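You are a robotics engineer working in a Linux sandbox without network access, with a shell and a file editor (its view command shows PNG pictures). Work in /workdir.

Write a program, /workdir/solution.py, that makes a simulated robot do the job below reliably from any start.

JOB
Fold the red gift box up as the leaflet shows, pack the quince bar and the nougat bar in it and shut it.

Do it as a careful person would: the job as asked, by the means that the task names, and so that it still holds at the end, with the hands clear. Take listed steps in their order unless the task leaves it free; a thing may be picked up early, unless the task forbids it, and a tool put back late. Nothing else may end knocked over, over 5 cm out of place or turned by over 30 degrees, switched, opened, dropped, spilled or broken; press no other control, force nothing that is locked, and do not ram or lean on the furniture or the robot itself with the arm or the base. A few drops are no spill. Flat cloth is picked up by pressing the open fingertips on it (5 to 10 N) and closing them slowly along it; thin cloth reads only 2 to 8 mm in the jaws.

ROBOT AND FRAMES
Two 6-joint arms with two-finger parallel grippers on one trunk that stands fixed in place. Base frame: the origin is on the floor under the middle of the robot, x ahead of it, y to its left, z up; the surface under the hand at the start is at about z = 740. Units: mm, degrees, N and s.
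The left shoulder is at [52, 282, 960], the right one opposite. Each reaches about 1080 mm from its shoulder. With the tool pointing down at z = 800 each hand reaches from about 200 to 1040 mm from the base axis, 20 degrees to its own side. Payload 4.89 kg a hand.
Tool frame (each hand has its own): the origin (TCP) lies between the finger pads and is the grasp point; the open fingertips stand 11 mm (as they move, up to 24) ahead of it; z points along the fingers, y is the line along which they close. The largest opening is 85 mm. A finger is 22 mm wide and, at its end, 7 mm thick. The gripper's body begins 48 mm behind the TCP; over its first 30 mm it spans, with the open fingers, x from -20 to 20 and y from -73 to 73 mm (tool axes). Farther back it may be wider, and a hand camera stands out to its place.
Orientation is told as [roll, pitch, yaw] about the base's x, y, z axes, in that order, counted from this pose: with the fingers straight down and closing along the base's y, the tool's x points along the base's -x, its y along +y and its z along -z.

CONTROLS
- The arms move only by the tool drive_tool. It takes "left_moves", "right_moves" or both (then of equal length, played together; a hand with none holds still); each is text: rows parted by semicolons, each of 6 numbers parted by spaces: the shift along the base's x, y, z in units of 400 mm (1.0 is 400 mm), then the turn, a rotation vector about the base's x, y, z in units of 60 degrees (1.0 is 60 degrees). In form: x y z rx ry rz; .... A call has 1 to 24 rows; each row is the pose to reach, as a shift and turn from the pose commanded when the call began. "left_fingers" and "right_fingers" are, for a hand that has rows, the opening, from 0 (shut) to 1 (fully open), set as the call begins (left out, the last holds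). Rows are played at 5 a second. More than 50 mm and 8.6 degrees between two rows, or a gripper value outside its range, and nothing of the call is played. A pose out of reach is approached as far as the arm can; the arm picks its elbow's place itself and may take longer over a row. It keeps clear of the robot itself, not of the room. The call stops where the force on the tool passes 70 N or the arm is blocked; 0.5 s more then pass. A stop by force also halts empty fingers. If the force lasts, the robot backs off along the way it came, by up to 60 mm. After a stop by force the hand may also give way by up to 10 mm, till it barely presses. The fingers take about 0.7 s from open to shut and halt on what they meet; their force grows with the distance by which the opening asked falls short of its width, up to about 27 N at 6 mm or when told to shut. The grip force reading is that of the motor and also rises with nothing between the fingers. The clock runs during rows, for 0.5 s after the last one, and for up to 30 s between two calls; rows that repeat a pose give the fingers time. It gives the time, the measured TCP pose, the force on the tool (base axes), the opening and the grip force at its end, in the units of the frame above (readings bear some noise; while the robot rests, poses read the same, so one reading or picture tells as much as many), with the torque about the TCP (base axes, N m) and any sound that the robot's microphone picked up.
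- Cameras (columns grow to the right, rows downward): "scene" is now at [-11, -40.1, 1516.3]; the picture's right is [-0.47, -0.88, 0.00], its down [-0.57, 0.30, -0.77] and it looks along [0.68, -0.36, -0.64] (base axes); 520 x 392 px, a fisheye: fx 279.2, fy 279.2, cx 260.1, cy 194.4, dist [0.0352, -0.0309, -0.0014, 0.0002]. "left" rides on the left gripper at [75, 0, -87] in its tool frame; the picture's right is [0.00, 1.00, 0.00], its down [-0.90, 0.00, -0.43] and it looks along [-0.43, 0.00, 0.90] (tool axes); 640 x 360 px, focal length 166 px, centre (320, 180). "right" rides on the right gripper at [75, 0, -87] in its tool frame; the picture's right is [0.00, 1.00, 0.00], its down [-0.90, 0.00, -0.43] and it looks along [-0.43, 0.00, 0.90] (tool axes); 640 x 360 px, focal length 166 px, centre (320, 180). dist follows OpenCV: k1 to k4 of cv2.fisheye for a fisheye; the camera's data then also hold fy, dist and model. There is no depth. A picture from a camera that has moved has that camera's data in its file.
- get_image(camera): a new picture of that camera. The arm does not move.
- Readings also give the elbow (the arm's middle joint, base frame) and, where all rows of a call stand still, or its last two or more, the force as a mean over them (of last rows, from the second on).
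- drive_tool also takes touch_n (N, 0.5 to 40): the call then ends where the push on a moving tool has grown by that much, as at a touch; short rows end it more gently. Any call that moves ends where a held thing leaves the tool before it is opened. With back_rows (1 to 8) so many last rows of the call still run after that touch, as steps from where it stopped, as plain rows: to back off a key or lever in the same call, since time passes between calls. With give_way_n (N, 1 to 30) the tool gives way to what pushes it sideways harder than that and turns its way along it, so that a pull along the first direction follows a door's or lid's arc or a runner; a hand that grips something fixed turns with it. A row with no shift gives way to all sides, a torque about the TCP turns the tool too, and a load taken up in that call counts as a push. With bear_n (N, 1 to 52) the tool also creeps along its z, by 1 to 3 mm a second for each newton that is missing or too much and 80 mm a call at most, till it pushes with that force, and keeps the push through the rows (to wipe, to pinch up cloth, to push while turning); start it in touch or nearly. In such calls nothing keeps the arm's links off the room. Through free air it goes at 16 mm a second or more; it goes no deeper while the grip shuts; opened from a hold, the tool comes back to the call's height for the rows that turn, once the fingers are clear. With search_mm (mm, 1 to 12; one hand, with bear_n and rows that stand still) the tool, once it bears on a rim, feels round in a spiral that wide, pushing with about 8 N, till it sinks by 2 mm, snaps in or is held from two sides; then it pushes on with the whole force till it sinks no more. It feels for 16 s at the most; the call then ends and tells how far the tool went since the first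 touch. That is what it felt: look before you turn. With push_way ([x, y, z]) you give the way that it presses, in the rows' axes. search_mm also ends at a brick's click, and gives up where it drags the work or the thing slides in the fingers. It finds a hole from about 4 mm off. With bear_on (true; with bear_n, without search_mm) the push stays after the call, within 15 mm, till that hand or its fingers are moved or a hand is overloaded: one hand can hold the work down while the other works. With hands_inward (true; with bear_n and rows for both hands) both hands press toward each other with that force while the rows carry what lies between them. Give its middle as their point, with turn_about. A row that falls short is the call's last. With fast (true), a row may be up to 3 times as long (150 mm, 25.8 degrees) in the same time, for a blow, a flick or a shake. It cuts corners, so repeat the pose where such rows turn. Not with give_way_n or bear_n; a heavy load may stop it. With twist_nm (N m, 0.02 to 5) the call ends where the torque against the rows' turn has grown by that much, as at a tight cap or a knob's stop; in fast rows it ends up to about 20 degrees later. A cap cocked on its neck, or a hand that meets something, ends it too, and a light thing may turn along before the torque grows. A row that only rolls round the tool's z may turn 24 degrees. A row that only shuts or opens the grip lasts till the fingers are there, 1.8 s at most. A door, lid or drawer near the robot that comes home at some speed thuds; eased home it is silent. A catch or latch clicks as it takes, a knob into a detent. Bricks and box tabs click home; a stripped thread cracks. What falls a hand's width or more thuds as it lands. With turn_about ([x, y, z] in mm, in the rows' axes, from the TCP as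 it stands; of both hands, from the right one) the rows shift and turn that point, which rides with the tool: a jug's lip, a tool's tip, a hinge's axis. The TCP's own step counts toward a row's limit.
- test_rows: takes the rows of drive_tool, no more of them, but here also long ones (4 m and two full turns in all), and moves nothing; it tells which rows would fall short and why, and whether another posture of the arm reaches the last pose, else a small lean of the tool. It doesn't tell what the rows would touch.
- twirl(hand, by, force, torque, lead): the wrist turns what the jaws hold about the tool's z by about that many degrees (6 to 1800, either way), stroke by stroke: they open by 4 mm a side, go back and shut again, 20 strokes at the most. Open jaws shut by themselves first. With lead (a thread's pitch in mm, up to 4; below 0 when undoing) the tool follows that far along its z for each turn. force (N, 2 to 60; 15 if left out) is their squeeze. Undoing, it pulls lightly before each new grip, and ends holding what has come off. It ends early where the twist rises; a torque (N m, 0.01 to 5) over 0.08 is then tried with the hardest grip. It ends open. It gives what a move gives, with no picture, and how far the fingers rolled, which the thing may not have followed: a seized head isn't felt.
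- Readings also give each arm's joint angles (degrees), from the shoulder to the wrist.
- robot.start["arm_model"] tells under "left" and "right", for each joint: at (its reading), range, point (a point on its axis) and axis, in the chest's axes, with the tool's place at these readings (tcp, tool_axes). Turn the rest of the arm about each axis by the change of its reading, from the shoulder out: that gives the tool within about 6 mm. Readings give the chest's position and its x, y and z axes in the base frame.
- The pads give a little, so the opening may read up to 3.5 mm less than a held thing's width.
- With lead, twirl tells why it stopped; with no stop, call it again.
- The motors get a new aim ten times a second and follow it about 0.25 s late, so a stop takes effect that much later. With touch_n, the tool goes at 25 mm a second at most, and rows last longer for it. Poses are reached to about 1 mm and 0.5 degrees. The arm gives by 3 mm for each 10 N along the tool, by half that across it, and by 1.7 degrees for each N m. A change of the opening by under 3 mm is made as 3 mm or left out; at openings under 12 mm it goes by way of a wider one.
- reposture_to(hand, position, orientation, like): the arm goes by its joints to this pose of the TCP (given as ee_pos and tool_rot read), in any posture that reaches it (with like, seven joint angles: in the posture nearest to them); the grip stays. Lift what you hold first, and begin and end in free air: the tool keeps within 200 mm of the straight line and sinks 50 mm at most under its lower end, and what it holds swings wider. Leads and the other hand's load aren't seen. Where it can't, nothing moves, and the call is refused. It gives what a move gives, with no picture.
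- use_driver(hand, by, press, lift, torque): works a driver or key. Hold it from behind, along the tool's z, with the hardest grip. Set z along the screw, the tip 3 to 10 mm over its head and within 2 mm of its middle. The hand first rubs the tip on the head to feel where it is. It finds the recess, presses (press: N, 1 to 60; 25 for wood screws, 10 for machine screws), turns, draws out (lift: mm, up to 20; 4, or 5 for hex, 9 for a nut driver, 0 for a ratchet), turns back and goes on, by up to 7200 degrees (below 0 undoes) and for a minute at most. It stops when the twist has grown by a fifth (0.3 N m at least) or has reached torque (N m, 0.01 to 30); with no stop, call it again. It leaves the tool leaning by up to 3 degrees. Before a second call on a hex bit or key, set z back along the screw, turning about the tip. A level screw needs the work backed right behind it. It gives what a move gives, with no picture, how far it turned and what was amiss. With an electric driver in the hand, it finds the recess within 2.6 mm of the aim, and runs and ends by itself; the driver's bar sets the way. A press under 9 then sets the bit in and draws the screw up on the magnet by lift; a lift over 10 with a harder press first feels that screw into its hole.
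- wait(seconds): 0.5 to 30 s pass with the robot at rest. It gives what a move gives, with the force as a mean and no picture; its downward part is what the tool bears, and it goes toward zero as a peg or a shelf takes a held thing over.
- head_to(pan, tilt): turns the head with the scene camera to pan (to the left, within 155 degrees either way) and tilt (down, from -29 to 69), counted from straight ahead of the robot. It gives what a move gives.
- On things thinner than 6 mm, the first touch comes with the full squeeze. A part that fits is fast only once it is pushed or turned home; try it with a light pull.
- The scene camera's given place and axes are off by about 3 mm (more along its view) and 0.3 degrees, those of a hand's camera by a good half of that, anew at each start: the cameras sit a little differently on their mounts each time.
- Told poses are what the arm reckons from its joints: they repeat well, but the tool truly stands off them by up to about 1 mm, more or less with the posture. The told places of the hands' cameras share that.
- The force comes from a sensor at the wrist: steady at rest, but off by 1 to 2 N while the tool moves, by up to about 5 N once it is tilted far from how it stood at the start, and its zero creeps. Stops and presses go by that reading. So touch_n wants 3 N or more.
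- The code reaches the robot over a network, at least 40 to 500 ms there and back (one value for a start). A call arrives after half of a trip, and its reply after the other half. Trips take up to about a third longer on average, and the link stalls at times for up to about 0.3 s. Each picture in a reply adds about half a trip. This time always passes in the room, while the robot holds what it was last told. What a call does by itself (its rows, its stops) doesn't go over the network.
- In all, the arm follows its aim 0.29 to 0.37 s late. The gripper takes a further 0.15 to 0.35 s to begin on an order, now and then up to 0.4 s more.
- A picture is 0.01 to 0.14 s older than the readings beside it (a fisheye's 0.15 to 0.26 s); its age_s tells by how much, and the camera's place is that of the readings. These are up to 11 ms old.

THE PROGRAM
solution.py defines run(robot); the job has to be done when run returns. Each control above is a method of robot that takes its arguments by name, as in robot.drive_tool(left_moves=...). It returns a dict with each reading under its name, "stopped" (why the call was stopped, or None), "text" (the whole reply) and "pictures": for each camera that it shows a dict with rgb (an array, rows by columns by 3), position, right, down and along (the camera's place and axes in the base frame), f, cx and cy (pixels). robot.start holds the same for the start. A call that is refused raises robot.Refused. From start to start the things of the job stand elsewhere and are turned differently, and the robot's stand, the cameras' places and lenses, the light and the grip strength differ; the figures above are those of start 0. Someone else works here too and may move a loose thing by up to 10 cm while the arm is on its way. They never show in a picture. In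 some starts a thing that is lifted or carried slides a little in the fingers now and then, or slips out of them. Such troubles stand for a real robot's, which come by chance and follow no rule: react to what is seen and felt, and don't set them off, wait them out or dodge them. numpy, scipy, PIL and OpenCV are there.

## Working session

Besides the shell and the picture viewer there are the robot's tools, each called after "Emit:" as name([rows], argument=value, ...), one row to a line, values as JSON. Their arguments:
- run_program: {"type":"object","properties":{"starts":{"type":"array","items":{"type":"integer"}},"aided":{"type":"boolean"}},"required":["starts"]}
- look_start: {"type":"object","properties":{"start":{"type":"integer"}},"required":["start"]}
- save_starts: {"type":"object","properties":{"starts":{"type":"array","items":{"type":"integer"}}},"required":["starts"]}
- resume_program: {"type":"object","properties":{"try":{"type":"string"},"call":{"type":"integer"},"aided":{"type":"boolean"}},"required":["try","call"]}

Start 0 reads:
time: 0.0
left_ee_pos: [599.7, 252.5, 991.3]
left_tool_rot: [0.0, 0.0, 0.0]
left_ft_force: [0.0, 0.0, 0.0]
left_moment: [0.0, 0.0, 0.0]
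left_gripper_width: 85.2
left_finger_force: 0.1
left_joint angles: [3.5, 11.5, 0.0, 100.0, 111.4, 90.0, 3.5]
left_elbow: [143.7, 408.1, 1377.1]
right_ee_pos: [596.6, -288.3, 1014.8]
right_tool_rot: [0.0, 0.0, 0.0]
right_ft_force: [0.0, 0.0, 0.0]
right_moment: [0.0, 0.0, 0.0]
right_gripper_width: 85.2
right_finger_force: 0.1
right_joint angles: [-0.3, 8.6, 0.0, 99.7, 108.4, 90.0, -0.2]
right_elbow: [124.0, -413.1, 1379.9]
chest position: [-0.0, 0.2, 959.9]
chest axes: [[1.0, 0.0002, 0.0], [-0.0002, 1.0, 0.0], [0.0, 0.0, 1.0]]
head pan, tilt: [-28.1, 40.0]
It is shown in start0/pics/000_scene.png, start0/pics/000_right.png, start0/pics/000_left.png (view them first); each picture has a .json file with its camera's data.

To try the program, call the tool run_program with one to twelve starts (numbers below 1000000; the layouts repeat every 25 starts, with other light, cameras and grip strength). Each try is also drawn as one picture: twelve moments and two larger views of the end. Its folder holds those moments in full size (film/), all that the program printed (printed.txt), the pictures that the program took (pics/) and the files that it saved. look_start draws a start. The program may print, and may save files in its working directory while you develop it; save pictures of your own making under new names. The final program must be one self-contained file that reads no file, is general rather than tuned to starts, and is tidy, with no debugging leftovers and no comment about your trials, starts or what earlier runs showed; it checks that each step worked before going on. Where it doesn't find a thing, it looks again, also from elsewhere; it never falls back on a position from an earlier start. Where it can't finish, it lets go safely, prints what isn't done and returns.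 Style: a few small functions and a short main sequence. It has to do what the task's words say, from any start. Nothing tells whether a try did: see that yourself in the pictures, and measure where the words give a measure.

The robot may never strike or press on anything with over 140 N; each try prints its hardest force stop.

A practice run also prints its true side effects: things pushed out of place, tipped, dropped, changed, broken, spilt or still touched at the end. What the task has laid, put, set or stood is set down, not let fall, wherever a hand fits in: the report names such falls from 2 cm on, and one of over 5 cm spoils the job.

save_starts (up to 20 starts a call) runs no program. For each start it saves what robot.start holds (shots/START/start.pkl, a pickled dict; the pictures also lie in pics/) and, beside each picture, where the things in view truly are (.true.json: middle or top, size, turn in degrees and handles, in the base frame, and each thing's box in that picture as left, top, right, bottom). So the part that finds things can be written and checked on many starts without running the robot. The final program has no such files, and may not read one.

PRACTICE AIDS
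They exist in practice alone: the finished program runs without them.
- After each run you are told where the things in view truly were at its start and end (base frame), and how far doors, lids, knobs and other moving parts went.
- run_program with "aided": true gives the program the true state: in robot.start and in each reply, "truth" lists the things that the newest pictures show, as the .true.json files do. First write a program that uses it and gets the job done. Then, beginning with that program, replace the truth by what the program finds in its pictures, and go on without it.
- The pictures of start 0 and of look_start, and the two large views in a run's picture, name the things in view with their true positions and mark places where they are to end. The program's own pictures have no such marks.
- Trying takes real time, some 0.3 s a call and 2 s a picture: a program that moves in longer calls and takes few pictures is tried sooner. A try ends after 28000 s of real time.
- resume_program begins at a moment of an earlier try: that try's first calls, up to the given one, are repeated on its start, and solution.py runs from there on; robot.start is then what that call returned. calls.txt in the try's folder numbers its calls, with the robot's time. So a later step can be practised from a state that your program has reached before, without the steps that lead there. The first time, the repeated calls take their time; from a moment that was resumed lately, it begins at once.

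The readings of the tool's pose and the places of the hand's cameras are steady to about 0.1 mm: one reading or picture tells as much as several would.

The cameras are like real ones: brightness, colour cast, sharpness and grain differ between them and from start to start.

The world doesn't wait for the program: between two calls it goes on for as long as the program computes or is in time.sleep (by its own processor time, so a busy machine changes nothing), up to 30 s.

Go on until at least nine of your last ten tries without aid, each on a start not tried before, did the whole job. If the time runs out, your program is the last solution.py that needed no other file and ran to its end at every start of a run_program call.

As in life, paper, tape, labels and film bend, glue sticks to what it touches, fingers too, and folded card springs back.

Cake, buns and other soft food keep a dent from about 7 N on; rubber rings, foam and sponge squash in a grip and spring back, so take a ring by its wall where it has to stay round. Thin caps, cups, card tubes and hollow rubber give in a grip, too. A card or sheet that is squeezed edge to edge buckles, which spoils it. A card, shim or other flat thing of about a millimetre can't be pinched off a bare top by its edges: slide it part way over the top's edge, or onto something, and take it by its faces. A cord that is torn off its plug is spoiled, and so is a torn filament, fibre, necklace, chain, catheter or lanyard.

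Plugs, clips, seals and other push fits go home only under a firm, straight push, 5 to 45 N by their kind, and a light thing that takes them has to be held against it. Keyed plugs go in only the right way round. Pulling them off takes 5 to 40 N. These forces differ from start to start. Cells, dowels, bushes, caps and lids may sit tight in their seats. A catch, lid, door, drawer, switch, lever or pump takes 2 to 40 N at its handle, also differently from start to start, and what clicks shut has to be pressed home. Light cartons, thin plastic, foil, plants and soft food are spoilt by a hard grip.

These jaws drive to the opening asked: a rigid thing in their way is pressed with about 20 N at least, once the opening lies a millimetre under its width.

```bash
cd /workdir; ls -laR . | head -50; cat start0/pics/*.json
```

```text
.:
total 16
drwxr-xr-x  4 agent agent 4096 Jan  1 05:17 .
drwxr-xr-x 22 root  root  4096 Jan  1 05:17 ..
drwxr-xr-x  2 agent agent 4096 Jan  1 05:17 pics
drwxr-xr-x  3 agent agent 4096 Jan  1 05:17 start0

./pics:
total 8
drwxr-xr-x 2 agent agent 4096 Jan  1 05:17 .
drwxr-xr-x 4 agent agent 4096 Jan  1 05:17 ..

./start0:
total 12
drwxr-xr-x 3 agent agent 4096 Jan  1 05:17 .
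drwxr-xr-x 4 agent agent 4096 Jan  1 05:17 ..
drwxr-xr-x 2 agent agent 4096 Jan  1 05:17 pics

./start0/pics:
total 1048
drwxr-xr-x 2 agent agent   4096 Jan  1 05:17 .
drwxr-xr-x 3 agent agent   4096 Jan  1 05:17 ..
-rw-r--r-- 1 agent agent    194 Jan  1  1970 000_left.json
-rw-r--r-- 1 agent agent 384898 Jan  1  1970 000_left.png
-rw-r--r-- 1 agent agent    193 Jan  1  1970 000_right.json
-rw-r--r-- 1 agent agent 349673 Jan  1  1970 000_right.png
-rw-r--r-- 1 agent agent    273 Jan  1  1970 000_scene.json
-rw-r--r-- 1 agent agent 312656 Jan  1  1970 000_scene.png
{"position": [525.1, 253.2, 1079.5], "right": [0.0008, 1.0, 0.0002], "down": [0.9028, -0.0008, 0.4301], "along": [0.4301, -0.0002, -0.9028], "f": 166.0, "cx": 320.0, "cy": 180.0, "age_s": 0.076}{"position": [522.7, -288.1, 1102.8], "right": [0.0018, 1.0, 0.0011], "down": [0.9024, -0.002, 0.4309], "along": [0.4309, 0.0002, -0.9024], "f": 166.0, "cx": 320.0, "cy": 180.0, "age_s": 0.094}{"position": [-11.0, -40.1, 1516.3], "right": [-0.4712, -0.882, 0.0], "down": [-0.5666, 0.3027, -0.7664], "along": [0.6759, -0.3611, -0.6424], "f": 279.2, "cx": 260.1, "cy": 194.4, "fy": 279.2, "dist": [0.0352, -0.0309, -0.0014, 0.0002], "model": "fisheye", "age_s": 0.201}
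```

View /workdir/start0/pics/000_scene.png

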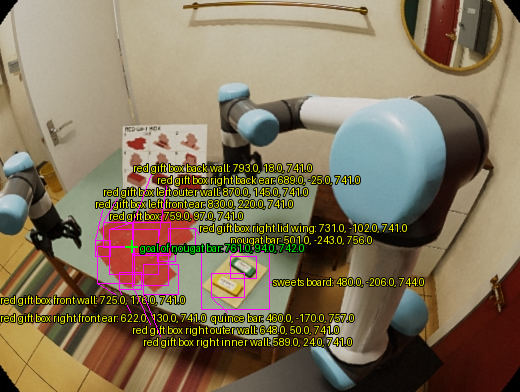

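View /workdir/start0/pics/000_right.png

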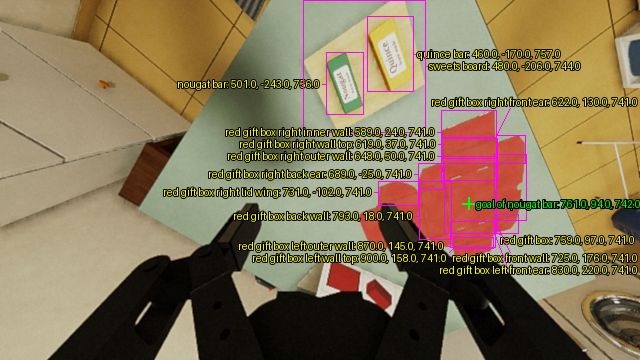

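View /workdir/start0/pics/000_left.png

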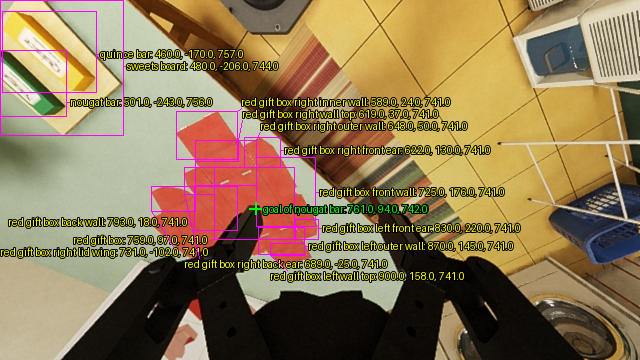

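Emit:
save_starts(starts=[0,1,2,3,4,5,6,7,8,9,10,11])

```text
shots/0: start.pkl, pics/000_scene.true.json, pics/000_right.true.json, pics/000_left.true.json
shots/1: start.pkl, pics/000_scene.true.json, pics/000_right.true.json, pics/000_left.true.json
shots/2: start.pkl, pics/000_scene.true.json, pics/000_right.true.json, pics/000_left.true.json
shots/3: start.pkl, pics/000_scene.true.json, pics/000_right.true.json, pics/000_left.true.json
shots/4: start.pkl, pics/000_scene.true.json, pics/000_right.true.json, pics/000_left.true.json
shots/5: start.pkl, pics/000_scene.true.json, pics/000_right.true.json, pics/000_left.true.json
shots/6: start.pkl, pics/000_scene.true.json, pics/000_right.true.json, pics/000_left.true.json
shots/7: start.pkl, pics/000_scene.true.json, pics/000_right.true.json, pics/000_left.true.json
shots/8: start.pkl, pics/000_scene.true.json, pics/000_right.true.json, pics/000_left.true.json
shots/9: start.pkl, pics/000_scene.true.json, pics/000_right.true.json, pics/000_left.true.json
shots/10: start.pkl, pics/000_scene.true.json, pics/000_right.true.json, pics/000_left.true.json
shots/11: start.pkl, pics/000_scene.true.json, pics/000_right.true.json, pics/000_left.true.json
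```

```bash
cd /workdir; ls -R shots/0; cat shots/0/pics/000_scene.true.json; echo; python3 -c "
import pickle
s=pickle.load(open('shots/0/start.pkl','rb'))
for k,v in s.items():
    if k!='pictures': print(k,':',v)
print(s['pictures'].keys(), s['pictures']['scene'].keys())
"; nproc; free -g; python3 -V; pip list 2>/dev/null
```

```text
shots/0:
pics
start.pkl

shots/0/pics:
000_left.json
000_left.png
000_left.true.json
000_right.json
000_right.png
000_right.true.json
000_scene.json
000_scene.png
000_scene.true.json
{"time_s": 0.0, "things": [{"name": "red gift box", "centre": [759.0, 97.0, 741.0], "size": [181.0, 112.0, 2.0], "yaw": -157.0, "tilt": 0, "foot_top_z": [740.0, 742.0], "box": [109, 229, 158, 274]}, {"name": "quince bar", "centre": [460.0, -170.0, 757.0], "size": [95.0, 40.0, 18.0], "yaw": -148.0, "tilt": 0, "foot_top_z": [748.0, 766.0], "box": [211, 273, 244, 297]}, {"name": "red gift box inside", "top": [761.0, 94.0, 742.0], "size": [142.0, 86.0], "yaw": -157.0}, {"name": "nougat bar", "centre": [501.0, -243.0, 756.0], "size": [90.0, 36.0, 17.0], "yaw": -155.0, "tilt": 0, "foot_top_z": [748.0, 765.0], "box": [230, 256, 256, 278]}, {"name": "red gift box right front ear", "centre": [622.0, 130.0, 741.0], "handles": [[606.0, 119.0, 741.0]], "moves": "turns", "axis": [-0.4, 0.92, 0.0], "pivot": [644.0, 142.0, 741.0], "now": -0.0, "shut_open": [90.0, 0.0], "box": [119, 272, 141, 289]}, {"name": "red gift box front wall", "centre": [725.0, 176.0, 741.0], "moves": "turns", "axis": [0.92, 0.4, 0.0], "pivot": [737.0, 149.0, 741.0], "now": 0.0, "shut_open": [90.0, 0.0], "box": [97, 246, 134, 283]}, {"name": "sweets board", "centre": [480.0, -206.0, 744.0], "size": [140.0, 180.0, 8.0], "yaw": -151.0, "tilt": 0, "foot_top_z": [740.0, 748.0], "box": [201, 251, 269, 309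]}, {"name": "red gift box right outer wall", "centre": [648.0, 50.0, 741.0], "moves": "turns", "axis": [-0.4, 0.92, 0.0], "pivot": [676.0, 62.0, 741.0], "now": -0.0, "shut_open": [90.0, 0.0], "box": [132, 253, 168, 285]}, {"name": "red gift box right wall top", "centre": [619.0, 37.0, 741.0], "moves": "turns", "axis": [-0.4, 0.92, 0.0], "pivot": [621.0, 38.0, 741.0], "now": 0.0, "shut_open": [90.0, 0.0]}, {"name": "red gift box right inner wall", "centre": [589.0, 24.0, 741.0], "handles": [[569.0, 15.0, 741.0]], "moves": "turns", "axis": [-0.4, 0.92, 0.0], "pivot": [616.0, 36.0, 741.0], "now": 0.0, "shut_open": [90.0, 0.0], "box": [143, 264, 178, 294]}, {"name": "red gift box left front ear", "centre": [830.0, 220.0, 741.0], "handles": [[849.0, 224.0, 741.0]], "moves": "turns", "axis": [0.4, -0.92, 0.0], "pivot": [806.0, 212.0, 741.0], "now": -0.0, "shut_open": [90.0, 0.0], "box": [95, 240, 110, 256]}, {"name": "red gift box right lid wing", "centre": [731.0, -102.0, 741.0], "handles": [[716.0, -121.0, 741.0]], "moves": "turns", "axis": [-0.4, 0.92, 0.0], "pivot": [751.0, -91.0, 741.0], "now": 0.0, "shut_open": [90.0, 0.0], "box": [168, 228, 195, 246]}, {"name": "red gift box left outer wall", "centre": [870.0, 145.0, 741.0], "moves": "turns", "axis": [0.4, -0.92, 0.0], "pivot": [843.0, 133.0, 741.0], "now": -0.0, "shut_open": [90.0, 0.0], "box": [103, 222, 132, 247]}, {"name": "red gift box right back ear", "centre": [689.0, -25.0, 741.0], "handles": [[670.0, -29.0, 741.0]], "moves": "turns", "axis": [-0.4, 0.92, 0.0], "pivot": [712.0, -17.0, 741.0], "now": 0.0, "shut_open": [90.0, 0.0], "box": [157, 245, 175, 261]}, {"name": "red gift box back wall", "centre": [793.0, 18.0, 741.0], "moves": "turns", "axis": [-0.92, -0.4, 0.0], "pivot": [781.0, 46.0, 741.0], "now": -0.0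, "shut_open": [90.0, 0.0], "box": [133, 222, 170, 255]}, {"name": "red gift box left wall top", "centre": [900.0, 158.0, 741.0], "moves": "turns", "axis": [0.4, -0.92, 0.0], "pivot": [898.0, 157.0, 741.0], "now": 0.0, "shut_open": [90.0, 0.0]}]}
stopped : None
text : time: 0.0
left_ee_pos: [599.7, 252.5, 991.3]
left_tool_rot: [0.0, 0.0, 0.0]
left_ft_force: [0.0, 0.0, 0.0]
left_moment: [0.0, 0.0, 0.0]
left_gripper_width: 85.2
left_finger_force: 0.1
left_joint angles: [3.5, 11.5, 0.0, 100.0, 111.4, 90.0, 3.5]
left_elbow: [143.7, 408.1, 1377.1]
right_ee_pos: [596.6, -288.3, 1014.8]
right_tool_rot: [0.0, 0.0, 0.0]
right_ft_force: [0.0, 0.0, 0.0]
right_moment: [0.0, 0.0, 0.0]
right_gripper_width: 85.2
right_finger_force: 0.1
right_joint angles: [-0.3, 8.6, 0.0, 99.7, 108.4, 90.0, -0.2]
right_elbow: [124.0, -413.1, 1379.9]
chest position: [-0.0, 0.2, 959.9]
chest axes: [[1.0, 0.0002, 0.0], [-0.0002, 1.0, 0.0], [0.0, 0.0, 1.0]]
head pan, tilt: [-28.1, 40.0]
time : 0.0
left_ee_pos : [599.7, 252.5, 991.3]
left_tool_rot : [0.0, 0.0, 0.0]
left_ft_force : [0.0, 0.0, 0.0]
left_moment : [0.0, 0.0, 0.0]
left_gripper_width : 85.2
left_finger_force : 0.1
left_joint angles : [3.5, 11.5, 0.0, 100.0, 111.4, 90.0, 3.5]
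left_elbow : [143.7, 408.1, 1377.1]
right_ee_pos : [596.6, -288.3, 1014.8]
right_tool_rot : [0.0, 0.0, 0.0]
right_ft_force : [0.0, 0.0, 0.0]
right_moment : [0.0, 0.0, 0.0]
right_gripper_width : 85.2
right_finger_force : 0.1
right_joint angles : [-0.3, 8.6, 0.0, 99.7, 108.4, 90.0, -0.2]
right_elbow : [124.0, -413.1, 1379.9]
chest position : [-0.0, 0.2, 959.9]
chest axes : [[1.0, 0.0002, 0.0], [-0.0002, 1.0, 0.0], [0.0, 0.0, 1.0]]
head pan, tilt : [-28.1, 40.0]
arm_model : {'left': {'at': [3.52, 11.45, 0.0, 99.96, 111.38, 89.98, 3.51], 'range': [[-170.0, 170.0], [-95.0, 112.0], [0.0, 0.0], [2.0, 164.0], [-66.0, 273.0], [-170.0, 170.0], [-175.0, 175.0]], 'point': [[60.0, 420.0, 0.0], [51.5, 282.3, 0.0], [51.5, 282.3, 0.0], [143.8, 407.8, 416.5], [508.1, 385.4, 273.4], [500.2, 258.6, 273.4], [600.0, 252.4, 173.3]], 'axis': [[0.0, 0.0, -1.0], [0.0615, 0.9981, 0.0], [0.0, 0.0, 0.0], [0.0615, 0.9981, 0.0], [-0.0615, -0.9981, 0.0], [0.9981, -0.0615, -0.0006], [0.0007, 0.0003, 1.0]], 'slides': [False, False, False, False, False, False, False], 'tcp': [599.9, 252.4, 31.3], 'tool_axes': [[-1.0, 0.0003, 0.0007], [0.0003, 1.0, -0.0003], [-0.0007, -0.0003, -1.0]]}, 'right': {'at': [-0.27, 8.64, 0.0, 99.69, 108.35, 89.96, -0.21], 'range': [[-170.0, 170.0], [-95.0, 112.0], [0.0, 0.0], [2.0, 164.0], [-66.0, 273.0], [-170.0, 170.0], [-175.0, 175.0]], 'point': [[60.0, -420.0, 0.0], [60.6, -282.0, 0.0], [60.6, -282.0, 0.0], [123.9, -413.3, 420.2], [496.0, -415.0, 296.9], [496.6, -288.0, 296.9], [596.6, -288.4, 196.9]], 'axis': [[0.0, 0.0, 1.0], [0.0046, 1.0, 0.0], [0.0, 0.0, 0.0], [0.0046, 1.0, 0.0], [-0.0046, -1.0, 0.0], [-1.0, 0.0046, -0.0003], [0.0003, 0.0007, -1.0]], 'slides': [False, False, False, False, False, False, False], 'tcp': [596.7, -288.3, 54.9], 'tool_axes': [[-1.0, 0.0009, -0.0003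], [0.0009, 1.0, 0.0007], [0.0003, 0.0007, -1.0]]}}
dict_keys(['scene', 'right', 'left']) dict_keys(['position', 'right', 'down', 'along', 'f', 'cx', 'cy', 'fy', 'dist', 'model', 'age_s', 'rgb'])
2
               total        used        free      shared  buff/cache   available
Mem:               3           0           3           0           0           3
Swap:              0           0           0
Python 3.13.15
```

```bash
cd /workdir; mkdir -p v; python3 -c "
import cv2,numpy as np
for c in ['scene','left','right']:
    ims=[cv2.imread(f'shots/{i}/pics/000_{c}.png') for i in range(12)]
    cv2.imwrite(f'v/all_{c}.png',np.vstack([np.hstack(ims[i:i+3]) for i in range(0,12,3)]))
im=cv2.imread('shots/0/pics/000_scene.png')
cv2.imwrite('v/a.png',cv2.resize(im[110:320,80:290],None,fx=5,fy=5,interpolation=cv2.INTER_CUBIC))
"; python3 -c "
import importlib
for m in ['mujoco','matplotlib','skimage','sklearn','numba','shapely','torch','scipy','cv2']:
    try: print(m, importlib.import_module(m).__version__)
    except Exception as e: print(m,'no')"
```

```text
mujoco 3.10.0
matplotlib no
skimage no
sklearn no
numba no
shapely no
torch no
scipy 1.16.1
cv2 4.12.0
```

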